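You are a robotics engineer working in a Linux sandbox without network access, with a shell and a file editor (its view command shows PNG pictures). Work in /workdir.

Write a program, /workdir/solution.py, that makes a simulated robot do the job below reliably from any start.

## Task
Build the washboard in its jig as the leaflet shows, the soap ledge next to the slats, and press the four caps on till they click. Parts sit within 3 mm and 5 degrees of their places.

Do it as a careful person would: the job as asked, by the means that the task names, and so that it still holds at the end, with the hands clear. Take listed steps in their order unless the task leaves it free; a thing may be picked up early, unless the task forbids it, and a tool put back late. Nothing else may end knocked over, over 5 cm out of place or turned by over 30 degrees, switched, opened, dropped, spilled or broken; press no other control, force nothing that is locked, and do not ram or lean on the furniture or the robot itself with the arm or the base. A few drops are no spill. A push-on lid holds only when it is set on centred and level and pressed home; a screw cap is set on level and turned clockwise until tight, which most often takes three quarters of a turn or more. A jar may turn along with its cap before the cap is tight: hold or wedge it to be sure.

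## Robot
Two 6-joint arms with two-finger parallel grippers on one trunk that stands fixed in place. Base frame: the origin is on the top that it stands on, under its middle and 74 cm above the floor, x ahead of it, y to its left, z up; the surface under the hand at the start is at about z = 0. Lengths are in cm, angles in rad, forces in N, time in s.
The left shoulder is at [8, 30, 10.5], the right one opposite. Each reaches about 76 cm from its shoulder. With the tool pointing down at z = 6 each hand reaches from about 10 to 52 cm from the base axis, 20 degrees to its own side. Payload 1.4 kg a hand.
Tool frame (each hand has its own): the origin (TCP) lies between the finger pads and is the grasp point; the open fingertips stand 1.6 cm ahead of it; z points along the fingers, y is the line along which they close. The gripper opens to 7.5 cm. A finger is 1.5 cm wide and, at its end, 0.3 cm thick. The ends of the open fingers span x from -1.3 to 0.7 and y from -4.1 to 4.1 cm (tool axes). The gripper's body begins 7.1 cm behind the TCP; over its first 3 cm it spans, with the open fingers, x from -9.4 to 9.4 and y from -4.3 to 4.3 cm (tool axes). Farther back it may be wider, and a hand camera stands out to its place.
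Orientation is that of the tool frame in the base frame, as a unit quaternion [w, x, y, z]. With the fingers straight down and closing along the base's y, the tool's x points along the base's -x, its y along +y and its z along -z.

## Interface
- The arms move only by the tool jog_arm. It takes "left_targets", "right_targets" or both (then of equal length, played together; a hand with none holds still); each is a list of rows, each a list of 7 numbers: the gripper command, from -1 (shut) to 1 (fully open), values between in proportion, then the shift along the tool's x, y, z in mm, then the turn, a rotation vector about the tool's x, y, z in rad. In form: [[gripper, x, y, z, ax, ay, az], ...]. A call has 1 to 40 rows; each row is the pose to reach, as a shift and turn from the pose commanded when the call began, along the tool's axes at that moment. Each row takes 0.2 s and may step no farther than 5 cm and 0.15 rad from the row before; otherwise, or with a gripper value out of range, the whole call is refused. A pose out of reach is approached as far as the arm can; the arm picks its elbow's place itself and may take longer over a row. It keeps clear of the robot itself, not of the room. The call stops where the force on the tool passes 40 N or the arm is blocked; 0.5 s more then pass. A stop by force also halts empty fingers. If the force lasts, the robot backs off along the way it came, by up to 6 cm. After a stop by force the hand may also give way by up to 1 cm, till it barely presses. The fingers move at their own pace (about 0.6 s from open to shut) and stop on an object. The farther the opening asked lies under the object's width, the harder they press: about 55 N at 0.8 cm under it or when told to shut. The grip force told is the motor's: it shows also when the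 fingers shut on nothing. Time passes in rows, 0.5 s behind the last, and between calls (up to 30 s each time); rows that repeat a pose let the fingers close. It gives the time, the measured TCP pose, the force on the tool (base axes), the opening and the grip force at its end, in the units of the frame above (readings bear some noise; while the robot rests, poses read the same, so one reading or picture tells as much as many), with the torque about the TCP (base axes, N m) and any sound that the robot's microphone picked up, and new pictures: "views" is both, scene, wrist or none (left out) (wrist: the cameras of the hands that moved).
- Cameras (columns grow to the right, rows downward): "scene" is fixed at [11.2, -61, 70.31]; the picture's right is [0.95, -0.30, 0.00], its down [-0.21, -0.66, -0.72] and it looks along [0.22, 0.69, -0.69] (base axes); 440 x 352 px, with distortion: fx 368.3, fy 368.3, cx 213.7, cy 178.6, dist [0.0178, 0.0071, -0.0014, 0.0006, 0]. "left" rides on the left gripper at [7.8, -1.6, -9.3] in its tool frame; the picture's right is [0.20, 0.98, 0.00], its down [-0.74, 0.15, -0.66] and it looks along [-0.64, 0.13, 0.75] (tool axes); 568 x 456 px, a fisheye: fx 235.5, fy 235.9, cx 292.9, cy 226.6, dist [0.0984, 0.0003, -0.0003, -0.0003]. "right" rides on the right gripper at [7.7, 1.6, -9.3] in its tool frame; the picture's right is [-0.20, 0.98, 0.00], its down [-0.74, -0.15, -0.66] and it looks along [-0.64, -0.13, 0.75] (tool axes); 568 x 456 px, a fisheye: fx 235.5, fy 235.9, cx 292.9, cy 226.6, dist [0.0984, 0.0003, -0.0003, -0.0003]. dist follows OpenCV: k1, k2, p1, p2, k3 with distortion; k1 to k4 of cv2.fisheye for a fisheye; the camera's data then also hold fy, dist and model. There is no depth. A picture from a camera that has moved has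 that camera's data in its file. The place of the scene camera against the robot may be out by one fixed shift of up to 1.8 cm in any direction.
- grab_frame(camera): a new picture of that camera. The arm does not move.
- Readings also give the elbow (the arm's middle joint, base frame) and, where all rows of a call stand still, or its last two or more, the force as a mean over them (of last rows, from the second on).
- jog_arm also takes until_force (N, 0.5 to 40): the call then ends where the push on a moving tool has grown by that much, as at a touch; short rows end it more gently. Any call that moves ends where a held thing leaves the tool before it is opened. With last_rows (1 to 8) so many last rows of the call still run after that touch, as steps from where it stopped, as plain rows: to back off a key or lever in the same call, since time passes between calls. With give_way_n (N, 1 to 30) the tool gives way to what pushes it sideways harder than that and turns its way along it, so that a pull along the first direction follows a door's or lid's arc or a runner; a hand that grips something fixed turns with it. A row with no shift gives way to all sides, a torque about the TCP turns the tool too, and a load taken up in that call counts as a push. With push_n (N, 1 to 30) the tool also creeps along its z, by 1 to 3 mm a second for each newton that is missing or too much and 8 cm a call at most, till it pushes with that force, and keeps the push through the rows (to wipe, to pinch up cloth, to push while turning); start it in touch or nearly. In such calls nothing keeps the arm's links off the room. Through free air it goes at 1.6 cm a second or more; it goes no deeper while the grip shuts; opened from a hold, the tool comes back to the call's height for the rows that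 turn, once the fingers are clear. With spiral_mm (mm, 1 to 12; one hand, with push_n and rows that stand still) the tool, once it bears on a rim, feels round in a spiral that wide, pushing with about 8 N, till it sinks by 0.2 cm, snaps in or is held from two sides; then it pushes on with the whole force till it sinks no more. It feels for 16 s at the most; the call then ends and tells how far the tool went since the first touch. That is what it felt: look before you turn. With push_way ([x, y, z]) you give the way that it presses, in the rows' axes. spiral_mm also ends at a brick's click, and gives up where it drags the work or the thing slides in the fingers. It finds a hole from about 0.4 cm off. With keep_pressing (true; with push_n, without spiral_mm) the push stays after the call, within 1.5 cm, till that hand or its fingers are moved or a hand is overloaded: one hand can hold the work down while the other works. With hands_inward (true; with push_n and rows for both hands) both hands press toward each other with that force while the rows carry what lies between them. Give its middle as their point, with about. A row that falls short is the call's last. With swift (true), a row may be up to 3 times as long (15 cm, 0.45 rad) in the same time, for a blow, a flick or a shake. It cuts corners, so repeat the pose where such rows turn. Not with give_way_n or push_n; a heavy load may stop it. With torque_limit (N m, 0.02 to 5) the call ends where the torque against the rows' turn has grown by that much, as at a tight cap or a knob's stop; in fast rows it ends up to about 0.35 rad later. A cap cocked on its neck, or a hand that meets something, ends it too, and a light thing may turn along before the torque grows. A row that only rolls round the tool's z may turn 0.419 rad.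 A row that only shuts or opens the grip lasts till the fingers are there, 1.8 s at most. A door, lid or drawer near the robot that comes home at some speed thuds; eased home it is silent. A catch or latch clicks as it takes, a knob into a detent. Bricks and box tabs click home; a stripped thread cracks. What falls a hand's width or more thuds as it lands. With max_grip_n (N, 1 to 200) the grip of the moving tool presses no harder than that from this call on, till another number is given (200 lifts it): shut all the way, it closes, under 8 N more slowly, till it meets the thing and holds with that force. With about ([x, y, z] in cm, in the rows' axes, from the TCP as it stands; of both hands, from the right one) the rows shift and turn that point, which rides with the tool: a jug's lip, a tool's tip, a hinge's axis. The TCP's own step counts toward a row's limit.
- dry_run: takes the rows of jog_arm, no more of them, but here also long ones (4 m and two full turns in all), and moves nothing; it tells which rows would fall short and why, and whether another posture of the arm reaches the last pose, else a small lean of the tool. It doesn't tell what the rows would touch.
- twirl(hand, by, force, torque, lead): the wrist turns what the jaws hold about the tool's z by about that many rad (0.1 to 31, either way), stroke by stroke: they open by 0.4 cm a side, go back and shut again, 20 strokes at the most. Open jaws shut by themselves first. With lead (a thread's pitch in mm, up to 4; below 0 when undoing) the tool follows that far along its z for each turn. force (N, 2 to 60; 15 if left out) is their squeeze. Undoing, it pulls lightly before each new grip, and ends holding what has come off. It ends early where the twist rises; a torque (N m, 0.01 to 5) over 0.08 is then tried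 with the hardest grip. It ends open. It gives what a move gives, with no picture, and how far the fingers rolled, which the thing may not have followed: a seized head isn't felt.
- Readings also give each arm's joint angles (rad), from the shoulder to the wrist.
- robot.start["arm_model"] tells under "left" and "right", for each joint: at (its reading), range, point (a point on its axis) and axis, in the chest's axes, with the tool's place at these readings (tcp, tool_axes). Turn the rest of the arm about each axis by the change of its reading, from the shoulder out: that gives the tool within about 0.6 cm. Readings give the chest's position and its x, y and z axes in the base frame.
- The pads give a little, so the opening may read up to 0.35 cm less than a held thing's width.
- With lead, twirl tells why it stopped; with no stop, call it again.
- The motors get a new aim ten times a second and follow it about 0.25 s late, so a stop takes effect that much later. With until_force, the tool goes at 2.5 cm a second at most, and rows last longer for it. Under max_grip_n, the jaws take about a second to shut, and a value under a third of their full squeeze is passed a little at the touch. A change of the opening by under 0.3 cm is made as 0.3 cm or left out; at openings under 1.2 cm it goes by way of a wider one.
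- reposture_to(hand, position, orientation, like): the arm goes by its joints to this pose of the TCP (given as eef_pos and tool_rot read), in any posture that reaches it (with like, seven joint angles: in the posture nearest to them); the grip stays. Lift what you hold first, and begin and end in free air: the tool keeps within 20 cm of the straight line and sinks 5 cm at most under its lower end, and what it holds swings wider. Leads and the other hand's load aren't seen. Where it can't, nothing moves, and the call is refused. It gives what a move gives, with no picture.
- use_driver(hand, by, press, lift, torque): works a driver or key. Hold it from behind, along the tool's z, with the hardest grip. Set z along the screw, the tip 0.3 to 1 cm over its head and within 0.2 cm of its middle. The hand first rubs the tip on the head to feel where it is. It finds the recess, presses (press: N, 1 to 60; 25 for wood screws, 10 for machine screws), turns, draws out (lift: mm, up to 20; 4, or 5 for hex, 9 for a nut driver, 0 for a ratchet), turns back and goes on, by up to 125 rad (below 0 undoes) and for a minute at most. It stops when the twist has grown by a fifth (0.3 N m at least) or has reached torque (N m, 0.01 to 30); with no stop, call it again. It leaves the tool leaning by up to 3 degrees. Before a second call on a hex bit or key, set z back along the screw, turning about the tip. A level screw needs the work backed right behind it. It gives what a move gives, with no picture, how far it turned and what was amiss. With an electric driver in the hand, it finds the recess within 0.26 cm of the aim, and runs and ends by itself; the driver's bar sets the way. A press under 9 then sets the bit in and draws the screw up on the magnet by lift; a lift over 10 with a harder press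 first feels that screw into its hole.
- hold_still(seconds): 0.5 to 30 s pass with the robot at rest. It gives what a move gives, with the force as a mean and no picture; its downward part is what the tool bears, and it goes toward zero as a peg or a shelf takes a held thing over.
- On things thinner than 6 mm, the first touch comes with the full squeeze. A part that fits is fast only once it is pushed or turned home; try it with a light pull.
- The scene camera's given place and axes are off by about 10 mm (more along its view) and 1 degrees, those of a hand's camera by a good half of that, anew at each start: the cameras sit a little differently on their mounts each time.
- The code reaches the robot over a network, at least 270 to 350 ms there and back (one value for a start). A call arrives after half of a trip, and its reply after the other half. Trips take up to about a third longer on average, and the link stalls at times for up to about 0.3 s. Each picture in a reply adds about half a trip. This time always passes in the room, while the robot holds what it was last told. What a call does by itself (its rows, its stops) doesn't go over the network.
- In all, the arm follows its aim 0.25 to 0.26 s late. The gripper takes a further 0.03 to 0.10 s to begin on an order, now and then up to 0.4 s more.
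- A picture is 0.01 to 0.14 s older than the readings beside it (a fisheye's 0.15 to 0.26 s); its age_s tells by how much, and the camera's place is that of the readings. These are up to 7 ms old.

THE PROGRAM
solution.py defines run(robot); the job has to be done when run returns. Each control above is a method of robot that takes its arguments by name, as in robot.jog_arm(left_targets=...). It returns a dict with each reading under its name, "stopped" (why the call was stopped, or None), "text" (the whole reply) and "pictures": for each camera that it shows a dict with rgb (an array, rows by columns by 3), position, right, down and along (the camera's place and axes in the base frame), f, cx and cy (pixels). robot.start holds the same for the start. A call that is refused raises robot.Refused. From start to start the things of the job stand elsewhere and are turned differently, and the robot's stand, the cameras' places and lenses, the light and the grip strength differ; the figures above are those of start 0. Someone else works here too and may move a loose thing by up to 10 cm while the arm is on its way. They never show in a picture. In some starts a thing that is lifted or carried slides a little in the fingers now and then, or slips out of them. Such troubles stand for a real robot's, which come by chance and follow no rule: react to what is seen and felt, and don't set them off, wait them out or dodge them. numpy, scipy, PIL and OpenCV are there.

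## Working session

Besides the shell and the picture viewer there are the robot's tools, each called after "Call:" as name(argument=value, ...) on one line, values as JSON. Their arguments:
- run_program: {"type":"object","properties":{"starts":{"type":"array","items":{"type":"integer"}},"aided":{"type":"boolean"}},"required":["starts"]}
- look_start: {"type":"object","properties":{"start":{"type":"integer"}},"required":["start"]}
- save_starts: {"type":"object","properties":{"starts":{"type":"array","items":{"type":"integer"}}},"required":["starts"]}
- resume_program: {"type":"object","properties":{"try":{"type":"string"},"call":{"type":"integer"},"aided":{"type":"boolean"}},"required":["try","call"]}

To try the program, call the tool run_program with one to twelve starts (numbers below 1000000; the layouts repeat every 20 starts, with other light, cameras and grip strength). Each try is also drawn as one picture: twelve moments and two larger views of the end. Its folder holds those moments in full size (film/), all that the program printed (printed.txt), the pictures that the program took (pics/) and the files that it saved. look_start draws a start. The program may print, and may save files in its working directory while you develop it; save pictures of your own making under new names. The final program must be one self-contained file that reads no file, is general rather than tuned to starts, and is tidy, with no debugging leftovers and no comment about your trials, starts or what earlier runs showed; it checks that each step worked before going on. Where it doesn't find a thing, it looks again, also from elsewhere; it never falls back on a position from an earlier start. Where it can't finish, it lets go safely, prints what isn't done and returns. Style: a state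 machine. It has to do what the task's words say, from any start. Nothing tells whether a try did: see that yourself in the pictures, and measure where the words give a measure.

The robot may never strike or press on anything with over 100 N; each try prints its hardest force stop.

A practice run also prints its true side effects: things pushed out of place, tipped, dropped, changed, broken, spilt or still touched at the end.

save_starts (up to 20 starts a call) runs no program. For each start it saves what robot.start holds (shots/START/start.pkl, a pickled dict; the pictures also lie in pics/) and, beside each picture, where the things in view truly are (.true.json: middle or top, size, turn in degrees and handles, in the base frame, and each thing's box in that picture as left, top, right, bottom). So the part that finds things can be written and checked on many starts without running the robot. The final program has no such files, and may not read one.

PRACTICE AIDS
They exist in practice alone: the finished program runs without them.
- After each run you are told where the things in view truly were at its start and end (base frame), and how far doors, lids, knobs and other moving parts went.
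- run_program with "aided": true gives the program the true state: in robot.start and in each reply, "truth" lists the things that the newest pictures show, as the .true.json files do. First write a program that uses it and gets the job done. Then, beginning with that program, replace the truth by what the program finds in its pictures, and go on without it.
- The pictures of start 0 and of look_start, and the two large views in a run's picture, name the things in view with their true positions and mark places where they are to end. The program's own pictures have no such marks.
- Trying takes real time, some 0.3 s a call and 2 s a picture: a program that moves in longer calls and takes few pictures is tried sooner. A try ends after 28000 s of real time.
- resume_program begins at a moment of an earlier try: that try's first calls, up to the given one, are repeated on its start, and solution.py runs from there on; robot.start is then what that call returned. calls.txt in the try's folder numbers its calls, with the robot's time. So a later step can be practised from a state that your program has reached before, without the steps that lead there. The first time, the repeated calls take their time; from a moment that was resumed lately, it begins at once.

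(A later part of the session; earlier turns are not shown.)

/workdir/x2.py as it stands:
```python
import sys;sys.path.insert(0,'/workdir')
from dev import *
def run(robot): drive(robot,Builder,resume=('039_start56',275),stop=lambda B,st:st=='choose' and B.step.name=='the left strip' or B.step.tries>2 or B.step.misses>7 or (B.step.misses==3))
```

```bash
cd /workdir && cat src/p1.py
```

```text
"""Builds the washboard in its jig, guided by the hand cameras.

Every part has a solid model. The models' edges are matched to each picture, and a Kalman filter keeps
the places of the parts together with the errors of the arms' readings. A state machine takes the parts
in the leaflet's order: find, grip, carry, seat, let go, check.

Lengths are in cm and angles in rad. A pose is a 4 x 4 matrix. A twist is a shift and a rotation vector
in a pose's own axes. The x axis of a long part runs along it, and its origin is on its underside.
"""
import functools
import itertools
from types import SimpleNamespace

import cv2
import numpy as np
from scipy.fft import irfft2, rfft2
from scipy.ndimage import gaussian_filter1d
from scipy.optimize import linprog
from scipy.spatial import ConvexHull
from scipy.spatial.transform import Rotation

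DEG = np.pi / 180


# ---------------------------------------------------------------- poses

def step(twist):
    """The pose, or stack of poses, that a twist leads to."""
    twist = np.asarray(twist, float)
    out = np.zeros(twist.shape[:-1] + (4, 4))
    turns = Rotation.from_rotvec(twist[..., 3:].reshape(-1, 3).copy()).as_matrix()
    out[..., :3, :3] = turns.reshape(twist.shape[:-1] + (3, 3))
    out[..., :3, 3] = twist[..., :3]
    out[..., 3, 3] = 1
    return out


def pose(x=0., y=0., z=0., roll=0., pitch=0., yaw=0.):
    """The pose of a shift and a rotation vector; arrays give a stack of poses."""
    return step(np.stack(np.broadcast_arrays(x, y, z, roll, pitch, yaw), -1))


def framed(position, rotation):
    return step(np.r_[position, rotation.as_rotvec()])


def inv(frame):
    return np.linalg.inv(frame)


def diff(first, second):
    """The twist that leads from the first pose to the second."""
    between = inv(first) @ second
    turns = Rotation.from_matrix(between[..., :3, :3].reshape(-1, 3, 3)).as_rotvec()
    return np.concatenate([between[..., :3, 3], turns.reshape(between.shape[:-2] + (3,))], -1)


def apply(frame, points):
    return np.asarray(points, float) @ frame[..., :3, :3].swapaxes(-1, -2) + frame[..., None, :3, 3]


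def adjoint(frame):
    """The matrix that takes a twist from the frame's own axes to those it is given in."""
    turn = frame[:3, :3]
    return np.block([[turn, np.cross(frame[:3, 3], turn.T).T], [np.zeros((3, 3)), turn]])


def heading(frame):
    """The angle of the frame about the vertical, told by its y axis."""
    return np.arctan2(-frame[..., 0, 1], frame[..., 1, 1])


def course(frame):
    """The angle of the frame about the vertical, told by its x axis, so that it holds for a rolled part."""
    return np.arctan2(frame[1, 0], frame[0, 0])


def wrap(angle):
    return (angle + np.pi) % (2 * np.pi) - np.pi


def level_axes(frame):
    """The matrix that takes a twist to the frame's own axes from level ones of the same course."""
    return adjoint(inv(frame) @ pose(*frame[:3, 3], yaw=course(frame)))


def raised(frame, height):
    return pose(z=height) @ frame


def drawn_up(tool, distance):
    """The tool's pose when it is drawn up in the plane of its pads."""
    way = np.eye(3)[2] - tool[2, 1] * tool[:3, 1]
    return pose(*distance * way / np.linalg.norm(way)) @ tool


def grid(*values):
    """All combinations of the values, one array for each argument."""
    return [column.ravel() for column in np.meshgrid(*values, indexing='ij')]


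DOWN = pose(pitch=np.pi)
HALF_TURN = pose(yaw=np.pi)


# ---------------------------------------------------------------- solid models

PAINTS = dict(table=(150, 136, 104), wood=(150, 131, 96), blue=(46, 67, 88), teal=(66, 126, 121),
              mint=(70, 140, 134), plate=(82, 66, 60), yellow=(172, 149, 46), brass=(150, 118, 36),
              white=(195, 196, 188), black=(42, 44, 44), hole=(8, 16, 16))
PAINT = {name: number for number, name in enumerate(PAINTS)}


def tone(rgb):
    return np.log(np.maximum(rgb, 0) + 12)


COLOURS = np.array(list(PAINTS.values()), float)
TONES = tone(COLOURS)
GLOSS = np.array([0.8 * (name in ('plate', 'blue')) for name in PAINTS])


def box(xs, ys, zs):
    return np.array(list(itertools.product(xs, ys, zs)), float)


def both(size):
    return -size, size


def lathe(x, y, profile, sides=12):
    """A round piece about the vertical through (x, y), from (radius, height) pairs."""
    angle = np.arange(sides) * 2 * np.pi / sides
    rim = np.c_[np.cos(angle), np.sin(angle), np.zeros(sides)] * 2 / (1 + np.cos(np.pi / sides))
    return np.vstack([rim * radius + (x, y, z) for radius, z in profile])


def bar(xs, ys, zs, radius):
    """A box whose upright and upper edges are rounded."""
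    points = []
    for (x, sx), (y, sy) in itertools.product(zip(xs, (-1, 1)), zip(ys, (-1, 1))):
        core = np.array([x - sx * radius, y - sy * radius, zs[1] - radius])
        for around, up in zip(*grid(np.linspace(0, np.pi / 2, 4), np.linspace(0, np.pi / 2, 4))):
            way = np.array([sx * np.cos(around) * np.cos(up), sy * np.sin(around) * np.cos(up), np.sin(up)])
            points.append(core + radius * way)
            if up == 0:
                points.append([*points[-1][:2], zs[0]])
    return np.unique(np.round(points, 9), axis=0)


class Shape:
    """Convex pieces, each given as (corners, paint, weight of its edges), with points along their edges."""

    def __init__(self, pieces):
        self.pieces, rows = [], []
        for corners, paint, weight in pieces:
            hull = ConvexHull(corners)
            _, first, face = np.unique(hull.equations.round(5) + 0., axis=0, return_index=True, return_inverse=True)
            planes = hull.equations[first]
            self.pieces.append((planes, PAINT[paint], corners.min(0), corners.max(0)))
            for (a, m), b in np.ndenumerate(hull.neighbors):
                if face[a] < face[b]:
                    start, end = corners[np.delete(hull.simplices[a], m)]
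                    length = np.linalg.norm(end - start)
                    count = max(1, round(length / 0.12))
                    same = np.r_[(end - start) / length, planes[face[a], :3], planes[face[b], :3],
                                 length / count, weight]
                    rows.append(np.c_[np.linspace(start, end, 2 * count + 1)[1::2], np.tile(same, (count, 1))])
        rows = np.vstack(rows)
        self.points, self.tangent, self.normal_a, self.normal_b = np.split(rows[:, :12], 4, axis=1)
        self.length, self.weight = rows[:, 12], rows[:, 13]
        self.sharp = (self.normal_a * self.normal_b).sum(1) < 0.75
        self.low = np.min([piece[2] for piece in self.pieces], 0)
        self.high = np.max([piece[3] for piece in self.pieces], 0)
        self.middle = np.average(self.points, 0, self.length) * (0, 0, 1)
        self.outline = self.points[np.unique((self.points / 0.6).round(), axis=0, return_index=True)[1]]

    def distance(self, points, limit):
        """About how far the points, in the shape's axes, lie outside it, up to the limit."""
        out = np.full(len(points), float(limit))
        near = np.flatnonzero(((points > self.low - limit) & (points < self.high + limit)).all(1))
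        for planes, _, low, high in self.pieces:
            close = near[((points[near] > low - limit) & (points[near] < high + limit)).all(1)]
            out[close] = np.minimum(out[close], (points[close] @ planes[:, :3].T + planes[:, 3]).max(1))
        return out


STILE_Y = 7.3
STUD_X = (-10.4, 12.8)
SLAT_X = (4.3, 1.3, -1.7, -4.7, -7.7)
NAME_X = 8.75
WALL_Y = 55
PLATE_TOP, NOTCH_FLOOR, STILE_TOP, STRIP_TOP, STUD_TOP = 1.8, 2.6, 3.4, 4.3, 5.1
KEEL = 5.9
CAP_RADIUS, CAP_HALF = 0.9, 0.75


def build_shapes():
    jig = [(box(both(15.25), both(10.47), (0, 1.7)), 'plate', 1)]
    for end, y in itertools.product((-1, 1), both(STILE_Y)):
        jig.append((box((end * 14.07, end * 14.8), (y - 1.98, y + 1.98), (1.7, 2.55)), 'yellow', 1))
        jig += [(box((end * 11.64, end * 14.07), (y + side * 1.26, y + side * 1.98), (1.7, 2.55)), 'yellow', 1)
                for side in (-1, 1)]
    blocks = [(-14, -9.06), (11.52, 14)] + [(x + 1.345, x + 1.655) for x in SLAT_X]
    stile = [(box(both(14), both(1.2), (0, 0.63)), 'wood', 1)]
    stile += [(box(xs, both(1.2), (0.63, 1.48)), 'wood', 1) for xs in blocks]
    for x in STUD_X:
        stile.append((lathe(x, 0, [(0.385, 1.48), (0.385, 2.3), (0.26, 2.42)]), 'brass', 1))
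        stile.append((lathe(x, 0, [(0.26, 2.42), (0.26, 3.13), (0.16, 3.25)]), 'brass', 1))
    strip = [(box(both(12.8), both(1.2), (0, 0.85)), 'teal', 1)]
    strip += [(lathe(x, 0, [(0.45, 0.848), (0.45, 0.852)], 16), 'hole', 1) for x in both(11.6)]
    slat = [(box(both(8.5), both(1.3), (0, 0.71)), 'wood', 1),
            (bar(both(5.94), both(0.59), (0.71, 2.09), 0.46), 'wood', 0.5),
            (box(both(KEEL), both(0.59), (-0.5, 0)), 'wood', 1)]
    name = [(box(both(8.5), both(2.7), (0, 0.71)), 'wood', 1),
            (bar(both(5.93), (-2.53, -1.45), (0.71, 2.05), 0.36), 'wood', 0.5),
            (box(both(KEEL), (-2.53, -1.45), (-0.5, 0)), 'wood', 0),
            (box(both(5.89), (-1.06, 2.55), (0.71, 0.714)), 'mint', 1)]
    dome = [(CAP_RADIUS, -CAP_HALF), (CAP_RADIUS, 0.45), (0.63, 0.603), (0.315, 0.713)]
    cap = [(lathe(0, 0, dome, 20), 'white', 1), (lathe(0, 0, [(0.3, -0.752), (0.3, -0.748)]), 'black', 1)]
    stile_board = [(box(both(15), both(10.5), (0, 0.63)), 'blue', 1)]
    stile_board += [(box((x - 0.48, x + 0.48), both(10), (0.63, 1.48)), 'wood', 0.4) for x in both(9.03)]
    slat_board = [(box(both(15), both(12), (0, 0.65)), 'blue', 1)]
    slat_board += [(box((-14.3, 15.05), (y - 0.47, y + 0.47), (0.65, 1.5)), 'wood', 0.4) for y in (-4.3, 10.3)]
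    slat_board += [(lathe(x, -9.8, [(0.18, 0.65), (0.18, 1.1)], 8), 'wood', 0) for x in (-11, -6, -1, 4)]
    pieces = {'jig': jig, 'stile board': stile_board, 'slat board': slat_board, 'stile': stile,
              'name board': name, 'slat': slat, 'strip': strip, 'cap': cap}
    return {kind: Shape(parts) for kind, parts in pieces.items()}


def finger_shape(side):
    """A finger in the tool's axes, with its pad at y = 0."""
    levels = [box((0.7, far), (side * inner, side * outer), [z]) for z, far, inner, outer in
              ((1.6, -0.51, 0, 0.26), (-1.09, -2.84, 0.07, 0.74), (-4.7, -6.1, 0.31, 2.24), (-6.1, -6.1, 0.31, 2.5))]
    return Shape([(np.vstack(levels[i:i + 2]), 'black', weight) for i, weight in enumerate((1, 1, 0))])


SHAPES = build_shapes()
SURROUNDINGS = Shape([(np.vstack([box((16.3, 50), both(30), [0]), box((34, 50), both(30), [30])]), 'white', 0),
                      (box(both(50), (WALL_Y, WALL_Y + 5), (0, 50)), 'white', 0),
                      (box(both(50), (-90, -50), (0, 6)), 'white', 0)])
FINGERS = {side: finger_shape(side) for side in (-1, 1)}
PALM = Shape([(box((-5.5, 1.0), both(4.6), (-9, -5.9)), 'black', 0),
              (box((-5, 0.9), both(6.2), (-6.9, -5.9)), 'black', 0),
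              (box(both(3), both(3), (-16, -9)), 'black', 0)])
HAND_BACK = np.array([(x, y, -4.8 if x < -4 else -7.1)
                      for x, y in zip(*grid(np.linspace(-9.4, 9.4, 13), np.linspace(-4.3, 4.3, 7)))])
HAND_CORNERS = np.r_[box((-5.5, 1), both(4.6), (-9, -5.9)), box([7.8], both(1.6), [-9.3])]
FINGER_TIP = 1.6
FULL_OPENING = 7.5


def hand_points(opening):
    """Points on the outside of the hand, in the tool's axes."""
    return np.vstack([FINGERS[side].outline + (0, side * opening / 2, 0) for side in (-1, 1)] + [HAND_BACK])


def clearance(items, frames, points, limit):
    """How far the points, carried by each of the frames, stay from the table and the items, up to the limit."""
    points = apply(frames, points)
    flat = points.reshape(-1, 3)
    distances = [shape.distance(apply(inv(frame), flat), limit) for shape, frame in items]
    return np.min(distances + [np.minimum(flat[:, 2], limit)], 0).reshape(points.shape[:-1]).min(-1)
```

```bash
cd /workdir && cat src/p5.py
```

```text
# ---------------------------------------------------------------- the estimate of the scene

FIXTURES = ('jig', 'stile board', 'slat board')
INVENTORY = {'jig': 1, 'stile board': 1, 'slat board': 1, 'strip': 2, 'name board': 1, 'stile': 2, 'slat': 5, 'cap': 4}
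EYE_ERRORS = np.r_[[0.55] * 3, [0.006] * 3]
DRIFT = np.array([0.04, 0.04, 0.004, 2e-4, 2e-4, 2e-3])
PLAY = np.array([0.06, 0.06, 0.03, 0.004, 0.002, 0.005])
NO_SHIFT = np.zeros((1, 3))
SLIDES = np.outer((0, -1, 1, -2, 2), (1, 0, 0))
MOUNT_SHIFTS = np.r_[NO_SHIFT, box(*[both(0.8)] * 3)]
CHANCE, NEAR_MISS = 0.4, 0.55


class Body:
    """A thing in the scene. Its pose is None till it is found, and is given in the tool's axes while it is held.

    The columns of jump are the twists by which it may have moved since the last picture; jump is None if it is
    taken to lie still. seat is its pose in the jig once it is built in.
    """

    def __init__(self, kind, first_slot):
        self.kind, self.shape, self.slot = kind, SHAPES[kind], first_slot + np.arange(6)
        self.pose = self.holder = self.seat = self.match = self.jump = self.last_seen = None
        self.searches, self.checked, self.handled = 0, False, False

    @property
    def place(self):
        """The pose in the base frame, held or not."""
        return self.holder.tool @ self.pose if self.holder else self.pose

    @property
    def tumbled(self):
        return abs(self.pose[1, 2]) > 0.5 if self.holder else self.pose[2, 2] < 0.64

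    @property
    def width(self):
        """What the fingers span when they hold it."""
        return HANDLING[self.kind].thickness if self.tumbled else HANDLING[self.kind].width


def tally(weight, met):
    """How many edge samples there are, the share that is met, and how far that exceeds chance or a near miss."""
    return SimpleNamespace(size=weight.sum(), support=weight @ met / (weight.sum() + 1e-9),
                           evidence=weight @ (met - CHANCE), merit=weight @ (met - NEAR_MISS))


def clearly_better(match, other):
    return match.merit > other.merit + 2 + 0.02 * other.size


class World:
    """All things and both arms' errors, with their joint covariance."""

    def __init__(self, robot):
        own = np.r_[ARM_ERRORS, EYE_ERRORS]
        self.arms = [Arm(robot, name, number * len(own)) for number, name in enumerate(('left', 'right'))]
        kinds = [kind for kind, count in INVENTORY.items() for _ in range(count)]
        self.bodies = [Body(kind, 2 * len(own) + 6 * number) for number, kind in enumerate(kinds)]
        self.jig = self.bodies[0]
        self.cov = np.diag(np.r_[own, own, np.ones(6 * len(kinds))] ** 2)

    def known(self):
        return [body for body in self.bodies if body.pose is not None]

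    def missing(self):
        return [body for body in self.bodies if body.pose is None and body.seat is None]

    def laden(self, body):
        """Whether the body is a stile that bears other parts, so that it must not be carried off."""
        return body.kind == 'stile' and any(part.seat is not None for part in self.bodies if part.kind != 'stile')

    def lying(self, without=None):
        """Shape and pose of all known things that no hand holds, and of the leaflet, wall and washing."""
        items = [(body.shape, body.pose) for body in self.known() if not body.holder and body is not without]
        return items + [(SURROUNDINGS, frame) for shape, frame in items if shape is self.jig.shape]

    def fade(self, slot, keep, spread):
        self.cov[slot] *= keep
        self.cov[:, slot] *= keep
        self.cov[slot, slot] += np.square(spread)

    def put(self, body, frame, spread, jump=None, holder=None):
        """Sets a body's pose anew. The spreads are given in level axes, or in the tool's if the body is held."""
        for arm in self.arms:
            arm.load = body if arm is holder else None if arm.load is body else arm.load
        axes = np.eye(6) if frame is None else adjoint(inv(frame)) if holder else level_axes(frame)
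        body.pose, body.holder, body.jump = frame, holder, None if jump is None else axes * jump
        body.handled |= bool(holder)
        self.fade(body.slot, 0, 0)
        self.cov[np.ix_(body.slot, body.slot)] = axes * np.square(spread) @ axes.T

    def anchor(self):
        """Takes the built-in bodies to lie on their seats in the jig, within the play that they have there."""
        for body in self.bodies:
            if body.seat is not None and self.jig.pose is not None:
                body.pose, body.jump, carry = self.jig.pose @ body.seat, None, adjoint(inv(body.seat))
                self.cov[body.slot] = carry @ self.cov[self.jig.slot]
                self.cov[:, body.slot] = self.cov[:, self.jig.slot] @ carry.T
                self.fade(body.slot, 1, PLAY)

    def lose(self, body):
        """Forgets a body's pose. If it was last found without being handled since, the same search goes on."""
        if body.last_seen is None or body.handled:
            body.last_seen, body.searches, body.handled = body.place[:2, 3], 0, False
        for lost in [body] + [part for part in self.known() if part.seat is not None and body is self.jig]:
            self.put(lost, None, 1)

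    def prior(self):
        return np.zeros(len(self.cov)), np.linalg.cholesky(self.cov + 1e-12 * np.eye(len(self.cov)))

    def correct(self, state, cov):
        for arm in self.arms:
            arm.errors, arm.eye = arm.errors + state[arm.error_slot], arm.eye @ step(state[arm.eye_slot])
        for body in self.known():
            body.pose = body.pose @ step(state[body.slot])
        self.cov = cov

    def commit(self, view, belief):
        state, root = belief
        self.correct(state, root @ root.T)
        view.camera = self.layout(view)[0]

    def layout(self, view, state=None):
        """The camera's pose, and the hand and the known bodies in its axes, with the state added."""
        arm, state = view.arm, np.zeros(len(self.cov)) if state is None else state
        eye = arm.eye @ step(state[arm.eye_slot])
        camera = view.read @ step(view.basis @ (arm.errors + state[arm.error_slot])) @ eye
        items = [(shape, inv(eye) @ frame) for shape, frame in hand_items(view.width)]
        items += [(body.shape, inv(eye if body.holder else camera) @ body.pose @ step(state[body.slot]))
                  for body in self.known()]
        return camera, items

    def fit(self, view, belief, group):
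        """Matches the group's edges, or with no group the fingers'. A large correction needs more support."""
        arm, owners = view.arm, [None] * 3 + self.known()
        wanted = [owners.index(body) for body in group] or [0, 1]
        fitted, reach, moved = belief, WIDE_REACH, 0
        while True:
            camera, items = self.layout(view, fitted[0])
            edges = visible_edges(arm.lens, items, inv(camera), wanted, 3 if reach < 8 else 5)
            if len(edges.item) < 8:
                fitted, met, edges.weight = belief, 0 * edges.weight, 0 * edges.weight
                break
            rows = np.zeros((len(edges.item), len(self.cov)))
            rows[:, arm.eye_slot] = -twist_rows(edges, slice(None), np.eye(4))
            for number, body in zip(wanted, group):
                chosen = edges.item == number
                rows[np.ix_(chosen, body.slot)] = twist_rows(edges, chosen, items[number][1])
                if not body.holder:
                    carried = rows[np.ix_(chosen, arm.eye_slot)] @ adjoint(inv(arm.eye)) @ view.basis
                    rows[np.ix_(chosen, arm.error_slot)] = carried
            doubt = np.percentile(np.linalg.norm(rows @ belief[1], axis=1), 80)
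            reach = reach if reach == FINE_REACH else int(np.clip(4 * doubt, FINE_REACH + 2, reach))
            offsets, quality = edge_candidates(view.image, edges, reach)
            *fitted, met = anneal(rows, edges.weight, offsets + (rows @ fitted[0])[:, None], quality,
                                  *belief, fitted[0], reach)
            if reach == FINE_REACH:
                moved = np.percentile(np.abs(rows @ (fitted[0] - belief[0])), 80)
                break
            reach = max(FINE_REACH, reach // 3)
        match = tally(edges.weight, met)
        return SimpleNamespace(belief=fitted, items=items, number=wanted[0], edges=edges, met=met, match=match,
                               sound=match.support > (NEAR_MISS if moved > 8 else CHANCE),
                               matches=[tally(edges.weight * (edges.item == number), met) for number in wanted])

    def follow(self, view, belief, group, slot, jump, shifts):
        """Fits the group, and again as if the slot had jumped, after each of the shifts."""
        best = steady = self.fit(view, belief, group)
        axes = np.eye(len(self.cov))[:, slot]
        for shift in shifts:
            fit = self.fit(view, (belief[0] + axes[:, :3] @ shift, np.c_[belief[1], axes @ jump]), group)
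            if clearly_better(fit.match, steady.match) and fit.match.merit > best.match.merit:
                best = fit
        for body, match in zip(group, best.matches):
            body.match = match
        return best, best is not steady

    def look(self, arm):
        """Takes a picture and brings the estimate up to date with it. Things that it belies are lost."""
        view = arm.picture()
        wobble, keep = arm.error_slot[-6:], arm.memory(view.read)
        arm.errors[-6:] *= keep
        arm.last_look = view.read
        self.fade(wobble, keep, WOBBLE * np.sqrt(1 - keep ** 2))
        for body in self.bodies:
            self.fade(body.slot, 1, DRIFT * (not body.holder))
        self.anchor()
        belief = self.prior()
        if view.width > FULL_OPENING - 0.2:
            belief = self.follow(view, belief, [], arm.eye_slot, np.diag(EYE_ERRORS), MOUNT_SHIFTS)[0].belief
        still = [body for body in self.known() if body.jump is None]
        if still:
            fit, _ = self.follow(view, belief, still, wobble, np.diag(4 * WOBBLE), NO_SHIFT)
            belief = fit.belief if fit.sound else belief
        for body in self.known():
            if body.jump is not None:
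                shifts = SLIDES if body.holder and body.kind != 'cap' else NO_SHIFT
                fit, jumped = self.follow(view, belief, [body], body.slot, body.jump, shifts)
                news = jumped or not body.holder or (body.kind != 'cap' and not body.checked)
                belief, body.checked = fit.belief if news and fit.sound else belief, bool(body.holder)
        self.commit(view, belief)
        for body in self.known():
            if body.seat is None and not body.holder and body.match.support < 0.25:
                if body.match.size > max(12, 0.5 * full_size(view, body)):
                    self.lose(body)
        return view


def full_size(view, body):
    """About how many edge samples the body's outline would give if nothing hid it."""
    distance = np.linalg.norm((view.camera - body.pose)[:3, 3])
    return 2 * (body.shape.high - body.shape.low)[:2].sum() * view.arm.lens.focal[0] / distance / 3


# ---------------------------------------------------------------- searching a picture

CELL = 0.25
BENCH = np.array([[4., -64.], [62., 56.]])
BENCH_MIDDLE = np.array([33., 0.])
LOOKALIKES = [('wood', 'table'), ('blue',), ('teal', 'mint'), ('plate',), ('yellow',), ('white',)]
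PAINT_GROUPS = np.array([[name in names for names in LOOKALIKES] for name in PAINTS])
HOME = {'stile board': ('jig', (0, 26)), 'stile': ('stile board', 0), 'strip': ('stile board', 0),
        'slat board': ('jig', (0, -26)), 'name board': ('slat board', (5, 3)), 'slat': ('slat board', (0, 3)),
        'cap': ('slat board', (0, -8))}
NEAR_SEARCHES = 7
LIKELY_SHIFTS = {'stile': [(-3, 0, 0), (3, 0, 0)], 'slat': [(-2, 0, 0), (2, 0, 0)], 'name board': [(0, 1.4, 0)]}
FIXTURE_SPREAD = np.array([1.5, 1.5, 0.01, 5e-4, 5e-4, 0.06])
PART_SPREAD = np.array([0.9, 0.5, 0.4, 0.05, 0.04, 0.04])
FALLEN_SPREAD = np.array([0.9, 0.5, 0.5, 0.2, 0.06, 0.04])
ROLLS = {'slat': (36, 90, 117), 'stile': (90,), 'strip': (90,)}
CAP_SPREAD = np.array([0.4, 0.4, 0.12, 0.01, 0.01, 0.15])
CANTS = np.outer((-1, 1), (0, 0.25, 0, 0.32, 0, 0)) + (0, 0, 0.37, 0, 0, 0)
CANT_SPREAD = np.array([0.05, 0.2, 0.05, 0.03, 0.002, 0.01])
SKIN = 0.1


def grain(tones):
    """Strength and direction of the edges in a map, as two channels of the doubled angle."""
    down, right = np.gradient(cv2.GaussianBlur(tones, (0, 0), 0.6), axis=(0, 1))
    pair = np.dstack([(right ** 2 - down ** 2).sum(2), 2 * (right * down).sum(2)])
    return cv2.GaussianBlur(pair / (np.linalg.norm(pair, axis=2, keepdims=True) + 0.01), (0, 0), 1.0)


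def paint_shares(tones):
    return paint_odds(tones) @ PAINT_GROUPS


def from_above(points, items):
    """Height and paint of the highest thing over each (x, y)."""
    middle = points.reshape(-1, 2).mean(0)
    eye = inv(pose(*middle, 2000))
    rays = np.c_[points.reshape(-1, 2) - middle, np.full(points.size // 2, -2000.)] / 2000
    depth, _, paint, _ = cast(rays, [(shape, eye @ frame) for shape, frame in items], eye)
    return (2000 - depth).reshape(points.shape[:-1]), paint.reshape(points.shape[:-1])


@functools.cache
def template(kind):
    """The weights of the paint and edge channels for the top view of a kind of part."""
    half = int(np.hypot(*SHAPES[kind].high[:2]) / CELL) + 5
    y, x = (np.indices((2 * half + 1,) * 2) - half) * CELL
    height, paint = from_above(np.dstack([x, y]), [(SHAPES[kind], pose(z=1))])
    inside = height > 0.1
    ring = (cv2.dilate(np.uint8(inside), np.ones((7, 7))) > 0) & ~inside
    masks = PAINT_GROUPS[paint] & inside[..., None]
    areas = masks.sum((0, 1))
    paints = (masks / np.maximum(areas, 1) - ring[..., None] / ring.sum()) * np.sqrt(areas) / np.sqrt(areas).sum()
    edges = grain(np.dstack([0.4 * height, TONES[paint]]))
    return np.dstack([paints, 2 * edges / np.linalg.norm(edges, axis=2).sum()]).astype(np.float32)


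def explained(world, view):
    """The known things' edge samples, how well each is met, and a picture fresh that is 0 where they run, else 1."""
    camera, items = world.layout(view)
    edges = visible_edges(view.arm.lens, items, inv(camera), range(len(items)), 1.5)
    offsets, quality = edge_candidates(view.image, edges, FINE_REACH)
    total = (quality * np.exp(-0.5 * offsets ** 2)).sum(1)
    edges.met, edges.fresh = total / (total + CLUTTER), np.ones(view.image.shape[:2], np.float32)
    for pixel in edges.pixel.round().astype(int):
        cv2.circle(edges.fresh, tuple(pixel.tolist()), 2, 0, -1)
    return edges


def top_view(world, view, height, corners):
    """Paint and edge channels of what the known things don't explain in the picture, laid onto a level plane."""
    y, x = np.mgrid[corners[0, 1]:corners[1, 1]:CELL, corners[0, 0]:corners[1, 0]:CELL]
    local = apply(inv(view.camera), np.dstack([x, y, np.full(x.shape, height)]))
    pixels, distance = view.arm.lens.project(local), np.linalg.norm(local, axis=2)
    tones = tone(sample(cv2.GaussianBlur(view.image, (0, 0), 0.8), pixels))
    items = world.layout(view)[1][:3] + [(shape, inv(view.camera) @ frame) for shape, frame in world.lying()]
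    _, who, paint, _ = cast((local / distance[..., None]).reshape(-1, 3), items, inv(view.camera))
    screens = [number for number, (shape, _) in enumerate(items) if number < 3 or shape is SURROUNDINGS]
    hidden = cv2.dilate(np.uint8(np.isin(who, screens)).reshape(x.shape), np.ones((3, 3))) > 0
    shown = view.arm.lens.shows(pixels) & ~hidden & (distance < 3 * (view.camera[2, 3] - height))
    channels = [paint_shares(tones) * ~PAINT_GROUPS[paint.reshape(x.shape)],
                grain(tones) * sample(explained(world, view).fresh, pixels)[..., None]]
    return (np.dstack(channels) * shown[..., None]).astype(np.float32)


def matches(channels, kind, yaws, count):
    """The best few (x, y, yaw) of the kind's template in the channels, in cm from their corner."""
    weights = template(kind)
    used = np.flatnonzero(np.abs(weights).sum((0, 1)) > 0)
    size, half = len(weights), len(weights) // 2
    full = [cv2.getOptimalDFTSize(max(size, side + half)) for side in channels.shape[:2]]
    spectra = rfft2(channels[..., used], full, axes=(0, 1))
    scores = []
    for yaw in yaws:
        spin = cv2.getRotationMatrix2D((half, half), -yaw / DEG, 1)
        turned = np.dstack([cv2.warpAffine(weights[..., k], spin, (size, size)) for k in used])
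        turned[..., -2:] = turned[..., -2:] @ pose(yaw=2 * yaw)[:2, :2].T
        score = irfft2((spectra * rfft2(turned[::-1, ::-1], full, axes=(0, 1))).sum(2), full)
        scores.append(score[half:half + channels.shape[0], half:half + channels.shape[1]])
    scores, found = np.array(scores), []
    for _ in range(count):
        turn, row, column = np.unravel_index(scores.argmax(), scores.shape)
        if scores[turn, row, column] < 0.15:
            break
        found.append((column * CELL, row * CELL, yaws[turn]))
        alike = np.abs(wrap(2 * (yaws - yaws[turn]))) < 24 * DEG
        scores[alike, max(0, row - 6):row + 7, max(0, column - 6):column + 7] = 0
    return found


def stances(body):
    """The turns that leave a part's top view much the same. A long part that was lost may have rolled over."""
    if body.kind == 'cap':
        return [np.eye(4), DOWN, *pose(yaw=np.arange(12) * 30 * DEG) @ pose(pitch=np.pi / 2)]
    ways = [np.eye(4), HALF_TURN] if body.kind in ('stile', 'name board') else [np.eye(4)]
    rolls = () if body.last_seen is None else ROLLS.get(body.kind, ())
    return [way @ pose(roll=roll * DEG) for way in ways for roll in (0, *rolls, *np.negative(rolls))]


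def resting(world, body, frame):
    """The pose in which the body would rest on the known things, at the frame's place and turn."""
    def floor_at(points):
        height, paint = from_above(points[:, :2], world.lying(body))
        return np.where(paint == PAINT['brass'], 0, height) + SKIN

    if body.kind in FIXTURES:
        return raised(frame, -frame[2, 3])
    if body.kind == 'cap':
        floor = np.median(floor_at(lathe(*frame[:2, 3], [(0.55, 0)], 5)))
        return raised(frame, floor - apply(frame, body.shape.points)[:, 2].min())
    level = pose(*frame[:2, 3], yaw=course(frame))
    turn = inv(raised(level, frame[2, 3])) @ frame
    points = apply(turn, body.shape.points[::3]) * (0.98, 0.6, 1)
    least = floor_at(apply(level, points)) - points[:, 2]
    height, slope = linprog([1, 0], -np.c_[np.ones(len(points)), points[:, 0]], -least, bounds=(None, None)).x
    return level @ pose(z=height, pitch=-np.arctan(slope)) @ turn


def resting_in_sight(world, view, body, point, turn):
    """The pose in which the body would rest, so turned, with its middle on the line of sight to the point."""
    sight = point - view.camera[:3, 3]
    for _ in range(2):
        frame = resting(world, body, pose(*point) @ turn @ pose(*-body.shape.middle))
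        point = point + sight * (apply(frame, body.shape.middle)[0, 2] - point[2]) / min(sight[2], -1)
    return frame


def paint_agreement(view, fit):
    """How well the picture's colours agree with the fitted part's, in the worst of its middle and its ends."""
    low, high = fit.edges.pixel.min(0), fit.edges.pixel.max(0)
    stride = np.sqrt(np.prod(high - low + 1)) / 60
    pixels = np.c_[tuple(grid(np.arange(low[0], high[0], stride), np.arange(low[1], high[1], stride)))]
    rays, (shape, frame) = view.arm.lens.rays(pixels), fit.items[fit.number]
    depth, who, paint, _ = cast(rays, fit.items, inv(view.camera))
    zones = np.digitize(apply(inv(frame), rays * depth[:, None])[:, 0], both(max(1, shape.high[0] - 2)))
    cells = ((zones == np.arange(3)[:, None]) & (who == fit.number)).astype(float)
    shares, groups = paint_shares(tone(sample(view.image, pixels[None])))[0], PAINT_GROUPS[paint]
    slack = 0.1 * cells.sum(1, keepdims=True) + 1
    return ((cells @ (shares * groups) + slack) / (cells @ groups + slack)).min()


def borne_out(world, view, body, support):
    """Whether the picture shows the body where it is taken to lie, by so much of its edges and by its colours."""
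    fit = world.fit(view, world.prior(), [body])
    return fit.match.support > support and paint_agreement(view, fit) > 0.45


def likeness(view, fit):
    """How much better the fitted cap, shaded and with its hole, explains its pixels than the ground about it does."""
    lens, frame = view.arm.lens, fit.items[fit.number][1]
    offsets = np.c_[tuple(grid(*[np.linspace(-2, 2, 45)] * 2))]
    pixels = lens.project(frame[:3, 3]) + offsets * lens.focal / np.linalg.norm(frame[:3, 3])
    _, who, paint, normal = cast(lens.rays(pixels), fit.items, inv(view.camera))
    tones, own = tone(sample(view.image, pixels[None]))[0], who == fit.number
    ground, tones = tones[np.hypot(*offsets.T) > 1.45][::3], tones[own]
    normal, white = normal[own], paint[own] == PAINT['white']
    basis = np.c_[normal, np.ones(len(normal)), np.abs(normal @ frame[:3, 2]) > 0.5]
    dimmer = basis @ np.linalg.lstsq(basis[white], tones[white].mean(1), rcond=None)[0] - tones.mean(1)
    miss = np.where(white, dimmer, np.minimum(dimmer - 0.3, 0))
    as_cap = np.exp(-0.5 * (miss ** 2 + 3 * tones.var(1)) / 0.08 ** 2)
    as_ground = np.exp(-0.5 * ((tones[:, None] - ground) ** 2).sum(2) / 0.1 ** 2).mean(1)
    return np.log((as_cap + 0.02) / (as_ground + 0.02)).sum() / 20


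def novelty(view, known, fit):
    """The tally of a fit's edges that no known thing explains, and of the known edges that it would hide."""
    own = fit.edges.weight * known.fresh[tuple(fit.edges.pixel.round().astype(int).T[::-1])]
    depth, who, _, _ = cast(view.arm.lens.rays(known.pixel), fit.items, inv(view.camera))
    hidden = (who == fit.number) & (depth < np.linalg.norm(known.point, axis=1) - 0.1)
    return tally(np.r_[own, known.weight[hidden] / 2], np.r_[fit.met, 1 - known.met[hidden]])


def trials(world, view, body, guesses):
    """Fits of the body from each sighting in each of its stances, as far as the picture bears them out."""
    fixture = body.kind in FIXTURES
    spread = PART_SPREAD if body.last_seen is None else FALLEN_SPREAD
    spread = FIXTURE_SPREAD if fixture else CAP_SPREAD if body.kind == 'cap' else spread
    before, cov, fits = (body.pose, body.jump), world.cov.copy(), []
    body.pose = None
    known = explained(world, view)
    for (point, yaw), stance in itertools.product(guesses, stances(body)):
        guess = resting_in_sight(world, view, body, point, pose(yaw=yaw) @ stance)
        world.put(body, guess, spread)
        fit = world.fit(view, world.prior(), [body])
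        fit.kind, fit.guess, fit.pose = body.kind, guess, guess @ step(fit.belief[0][body.slot])
        fit.news = novelty(view, known, fit)
        fit.shown = view.arm.sees(view.camera @ inv(view.arm.eye), apply(fit.pose, body.shape.outline)).mean()
        if fit.news.support > (0.45 if fixture else 0.5) and fit.news.size > 0.35 * full_size(view, body):
            fit.paints = 1 if fixture else paint_agreement(view, fit)
            if body.kind == 'cap':
                fit.paints = min(1, 1.5 * fit.paints)
                fit.news.merit = fit.match.merit = fit.match.merit + likeness(view, fit)
            fits += [fit] * int(fit.paints > (0.45 if body.kind == 'cap' else 0.2))
    (body.pose, body.jump), world.cov = before, cov
    return fits


def adopt(world, view, body, fit):
    body.pose, body.match = fit.guess, fit.match
    world.commit(view, fit.belief)
    if body is world.jig:
        world.anchor()


def convincing(world, body, fit):
    """Whether enough of a fit is in view, and for a part, whether it matches well and lies clear of other things."""
    if body.kind in FIXTURES:
        return fit.shown > (0.4 if body is world.jig else 0.72)
    good = body.kind == 'cap' or (fit.news.support > 0.62 and fit.paints > 0.5)
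    return good and fit.shown > 0.72 and clearance(world.lying(body), fit.pose, body.shape.outline, 0) > -0.4


def overlap(fit, other):
    """Whether two fitted things lie one over the other."""
    spine = np.linspace(-0.9, 0.9, 21)[:, None] * (SHAPES[fit.kind].high[0], 0, 0)
    local = apply(inv(other.pose) @ fit.pose, spine)
    return (np.abs(local[:, :2]) < SHAPES[other.kind].high[:2]).all(1).any()


def nearby(kind, frame):
    """The frame as a sighting, and the shifted ones at which this kind of part looks much the same."""
    points = apply(frame, SHAPES[kind].middle + ([(0, 0, 0)] + LIKELY_SHIFTS.get(kind, [])))
    return [(point, course(frame)) for point in points]


def refined(world, view, body, frame):
    """The best fit about the frame, which is followed for as long as it moves on; None if there is none."""
    def worth(fit):
        return fit.news.merit * (1 if fit.kind == 'cap' else fit.paints)

    best = None
    for _ in range(3):
        best = max(filter(None, [best, *trials(world, view, body, nearby(body.kind, frame))]), key=worth, default=None)
        if not best or np.linalg.norm((best.pose - frame)[:3, 3]) < 0.5:
            break
        frame = best.pose
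    return best


def reconsider(world, view, body):
    """Takes the body to be in another stance, or a little way off, if a close view clearly says so."""
    fits = [fit for fit in trials(world, view, body, nearby(body.kind, body.pose)) if fit.paints > 0.45]
    best = max(fits, key=lambda fit: fit.match.merit, default=None)
    same = [fit.match for fit in fits if fit.pose[:3, 2] @ body.pose[:3, 2] > 0.9]
    if best and all(clearly_better(best.match, match) for match in (same if body.kind == 'cap' else [body.match])):
        adopt(world, view, body, best)


def canted(world, view, stile):
    """Whether the picture shows a built-in stile riding on a wall of its pockets. If so, that pose is adopted."""
    mean, root = world.prior()
    axes = np.eye(len(mean))[:, stile.slot]
    steady = world.fit(view, (mean, root), [stile])
    best = max((world.fit(view, (mean + axes @ cant, np.c_[root, axes * CANT_SPREAD]), [stile]) for cant in CANTS),
               key=lambda fit: fit.match.merit)
    askew = clearly_better(best.match, steady.match)
    if askew:
        world.commit(view, best.belief)
    return askew


def expected_place(world, body):
    """Where a missing body was last seen, else where it belongs; None while that can't be told."""
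    if body.last_seen is not None or body is world.jig:
        return BENCH_MIDDLE if body.last_seen is None else body.last_seen
    kind, offset = HOME[body.kind]
    return next((home.pose[:2, 3] + offset for home in world.known() if home.kind == kind), None)


def sightings(world, view, body):
    """Pairs of a point and a yaw at which the picture may show the missing body's middle."""
    middle, fixture = expected_place(world, body), body.kind in FIXTURES
    if middle is None:
        return []
    area = BENCH if body.searches >= NEAR_SEARCHES else np.clip([middle - 24, middle + 24], *BENCH)
    height = 1.7 if body.kind in ('jig', 'cap') else 0.7 if fixture else 2.5
    yaws = np.arange(-45, 46, 3) if fixture else np.zeros(1) if body.kind == 'cap' else np.arange(-90, 90, 4)
    channels = top_view(world, view, height, area)
    count = 2 + sum(other.kind == body.kind for other in world.missing())
    return [(np.r_[area[0] + (x, y), height], yaw) for x, y, yaw in matches(channels, body.kind, yaws * DEG, count)]


def search(world, view):
    """Looks for all missing things in the picture. Where two fit the same place, only the better one counts."""
    for kinds in (FIXTURES[:1], FIXTURES[1:], HANDLING):
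        sought = {body.kind: body for body in world.missing()[::-1] if body.kind in kinds}
        rivals = [fit for body in sought.values() for fit in trials(world, view, body, sightings(world, view, body))]
        rivals.sort(key=lambda fit: -fit.news.evidence * fit.paints)
        for number, rival in enumerate(rivals):
            body = next((body for body in world.missing() if body.kind == rival.kind), None)
            if body and not any(overlap(rival, better) for better in rivals[:number]):
                best = refined(world, view, body, rival.pose)
                if best and convincing(world, body, best):
                    adopt(world, view, body, best)
```

```bash
cd /workdir && cat x0.py | head -120; cat lg.sh rs.sh build.sh; W=170 ./lg.sh 045_start56 176 192
```

```text
import sys;sys.path.insert(0,'/workdir')
from dev import *
def run(robot): drive(robot,Builder)
#!/bin/bash
# lg.sh RUN from to : the looks and events between two call numbers
awk -v a=$2 -v b=$3 '/^[a-z_]+ [0-9]+/{n=$2; st=$1; next} /^   look/{n=$2; $1=substr(st,1,5)} n>=a&&n<=b{print}' /workdir/runs/$1/dev.txt | sed 's/; the commanded pose is now the measured one//; s/  */ /g; s/\[ /[/g; s/ \]/]/g; s/\([^0-9]\)0\.\([0-9]\)/\1.\2/g; s/ jig n/ j/' | cut -c1-${W:-130}
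#!/bin/bash
# rs.sh RUN CALL [stop expression in B, st]
cd /workdir; cat > x2.py <<EOF
import sys;sys.path.insert(0,'/workdir')
from dev import *
def run(robot): drive(robot,Builder,resume=('$1',$2),stop=lambda B,st:${3:-False})
EOF
./build.sh x2.py; ls runs/$1/ck/$2.pkl
#!/bin/bash
# wb.py: the program as a module; solution.py: the program itself, or the given dev script
cd /workdir; cat src/p[0-9].py > wb.py; cat ${1:-wb.py} > solution.py
exami 176 r slat n105 s.75 off [.61 .01 4.17 -.21 -.28 .29] j110 s.76
reach 178 r slat n165 s.63 off [.31 -.03 1.97 -.07 .14 .19] j97 s.72
reach 180 r slat n181 s.66 off [-.03 -.05 .04 -.06 -.01 -.11] j69 s.68
carry 183 r slat n165 s.69 off [23.04 -3.34 .39 -.43 -.05 -.09] G [-.04 .01 -.01 .02 -.07 .05] j95 s.68
 TROUBLE slat 4, carry: something is in the way
 LOSE jig [33.6 -2.9 -0. 0. -0. -.8] n306 s.20
carry 186 r slat n147 s.62 off [-12.7 -7.57 5.69 -3.75 -32.63 -.44] G [.33 .02 -1.23 .12 -12.63 .02] j306 s.20
carry 188 r slat n151 s.65 off [.39 -.26 1.42 -.43 -1.67 -.17] G [.49 0. -1.36 -.05 -14.15 .04] j306 s.20
align 190 r slat n149 s.66 off [.04 -.12 .67 0. -.08 -.03] G [.49 0. -1.36 -.05 -14.15 .04] j306 s.20
lower 192 r slat n151 s.65 off [-.02 .13 -.02 .2 -.04 -.04] G [.49 0. -1.36 -.05 -14.15 .04] j306 s.20
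```

```bash
cd /workdir && W=170 ./lg.sh 045_start69 208 250; cat q12.py; cat q8.py
```

```text
lower 208 r slat n105 s.56 off [.02 -.01 .08 .05 .4 .15] G [-.09 -.02 .05 -.14 1.43 .36] j260 s.75
check 212 r slat n80 s.64 off [-.03 .03 -.11 -.04 .15 -.07] j318 s.75
inspe 215 r
== the right strip left relay at [30.7 35.2 1.5 -0. -0. 2.] cost 4.9 grip [8.4 0. 1.9 -0. 10. -0.] t 684.3
exami 218 l strip n107 s.84 off [-.61 -.13 4.34 -.34 .73 .28] j141 s.72
reach 220 l strip n196 s.83 off [-.36 .17 2.06 -.09 .2 -.04] j133 s.74
reach 222 l strip n210 s.79 off [-.08 -.06 -.01 .04 .11 .14] j106 s.75
carry 225 l strip n170 s.80 off [-4.25 52.17 1.84 .4 -.43 1.09] G [.08 .03 -.1 .26 -.47 .04] j122 s.73
 TROUBLE the right strip, carry: there is no free way
carry 227 l strip n170 s.79 off [10.58 -6.32 3.66 .37 -.33 .03] G [.08 .03 -.1 .26 -.47 .04] j131 s.74
carry 229 l strip n172 s.86 off [-.57 .06 3.48 .15 10.75 -.34] G [.18 .02 1.34 .21 9.12 .07] j64 s.81
align 231 l strip n201 s.71 off [-.33 .34 2.66 .58 12.92 -1.21] G [.54 .07 3.01 -.06 20.98 -.24] j72 s.78
align 233 l strip n221 s.71 off [-.3 .44 2.62 .31 12.82 -1.31] G [1.15 .1 4.62 -.72 32.59 -.38] j61 s.76
 TROUBLE the right strip, lower: row 1 steps farther than a row can; nothing moved
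carry 235 l strip n217 s.71 off [-9.84 5.35 2.24 -.41 12.29 .39] G [1.15 .1 4.62 -.72 32.59 -.38] j75 s.78
carry 237 l strip n208 s.77 off [.44 -.33 1.57 -.89 -.47 .52] G [1.15 .1 4.62 -.72 32.59 -.38] j89 s.77
align 239 l strip n206 s.76 off [.34 -.2 .65 -.44 -.57 .24] G [1.15 .1 4.62 -.72 32.59 -.38] j79 s.78
align 241 l strip n206 s.75 off [.09 -.15 .57 -.37 .15 .09] G [1.15 .1 4.62 -.72 32.59 -.38] j76 s.76
lower 243 l strip n207 s.73 off [-.52 -.22 -.04 -.12 -.2 .56] G [.93 .02 4.79 -.68 31.98 .02] j67 s.72
check 247 l strip n142 s.75 off [-.5 -.16 -.07 2.19 -.28 .44] j95 s.78
== the right strip left relay at [29.5 35.8 1.5 2.2 -.3 1.3] cost 4.4 grip [5.4 0. 1.9 0. 10. -0.] t 773.5
exami 249 l strip n137 s.77 off [-.45 .06 4.05 -.59 .93 .05] j150 s.73
 RECONSIDER strip [29.6 35.9 1.3 1.2 -1.1 1.2] n163 s.80
from rp import *
import wb
B=ck(sys.argv[1],int(sys.argv[2]));W=B.world
for b in W.bodies: b.shape=SHAPES[b.kind]
goal=raised(B.seat(),HANDLING[B.step.kind].drop)
for body in [b for b in W.known() if b.kind==B.step.kind and b.seat is None]:
    p=plan_transfer(W,body,body.pose,goal,'seat');print('body',show(body.pose).round(1),p and (p.arm.name,round(p.cost,1)))
    for spot in free_spots(W,body,HANDOVER,0,10):
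        o=plan_transfer(W,body,spot,goal,'seat');p=plan_transfer(W,body,body.pose,spot,'relay')
        print('   ',show(spot).round(0),p and (p.arm.name,round(p.cost,1)),o and (o.arm.name,round(o.cost,1)))
import glob,re,numpy as np
L={'stile':(14,),'slat':(8.5,),'name':(8.5,),'strip':(12.8,),'cap':(0.9,)}
out=[]
for f in sorted(glob.glob('runs/03[0-9]_*/dev.txt')+glob.glob('runs/02[5-9]_*/dev.txt')):
    st='';prev=None;k=0
    for l in open(f):
        m=re.match(r'([a-z_]+) (\d+)',l)
        if m: st=m.group(1)
        if l.startswith('=='): prev=None;k=0;name=l.split()
        m=re.match(r'   look (\d+) (.) (\w+).* G \[([^\]]*)\]',l)
        if m:
            g=np.array(m.group(4).split(),float);k+=1
            if prev is None: prev=np.zeros(6)
            d=g-prev;prev=g
            h=L[m.group(3)][0]
            sag=-d[2]+abs(d[4])/57*h
            if st in('carry','align') and sag>0.45: out.append((sag,f.split('/')[1],m.group(1),st,k,m.group(3),d.round(2)))
for o in sorted(out,key=lambda o:-o[0])[:70]: print('%.2f'%o[0],*o[1:])
print(len(out))
```

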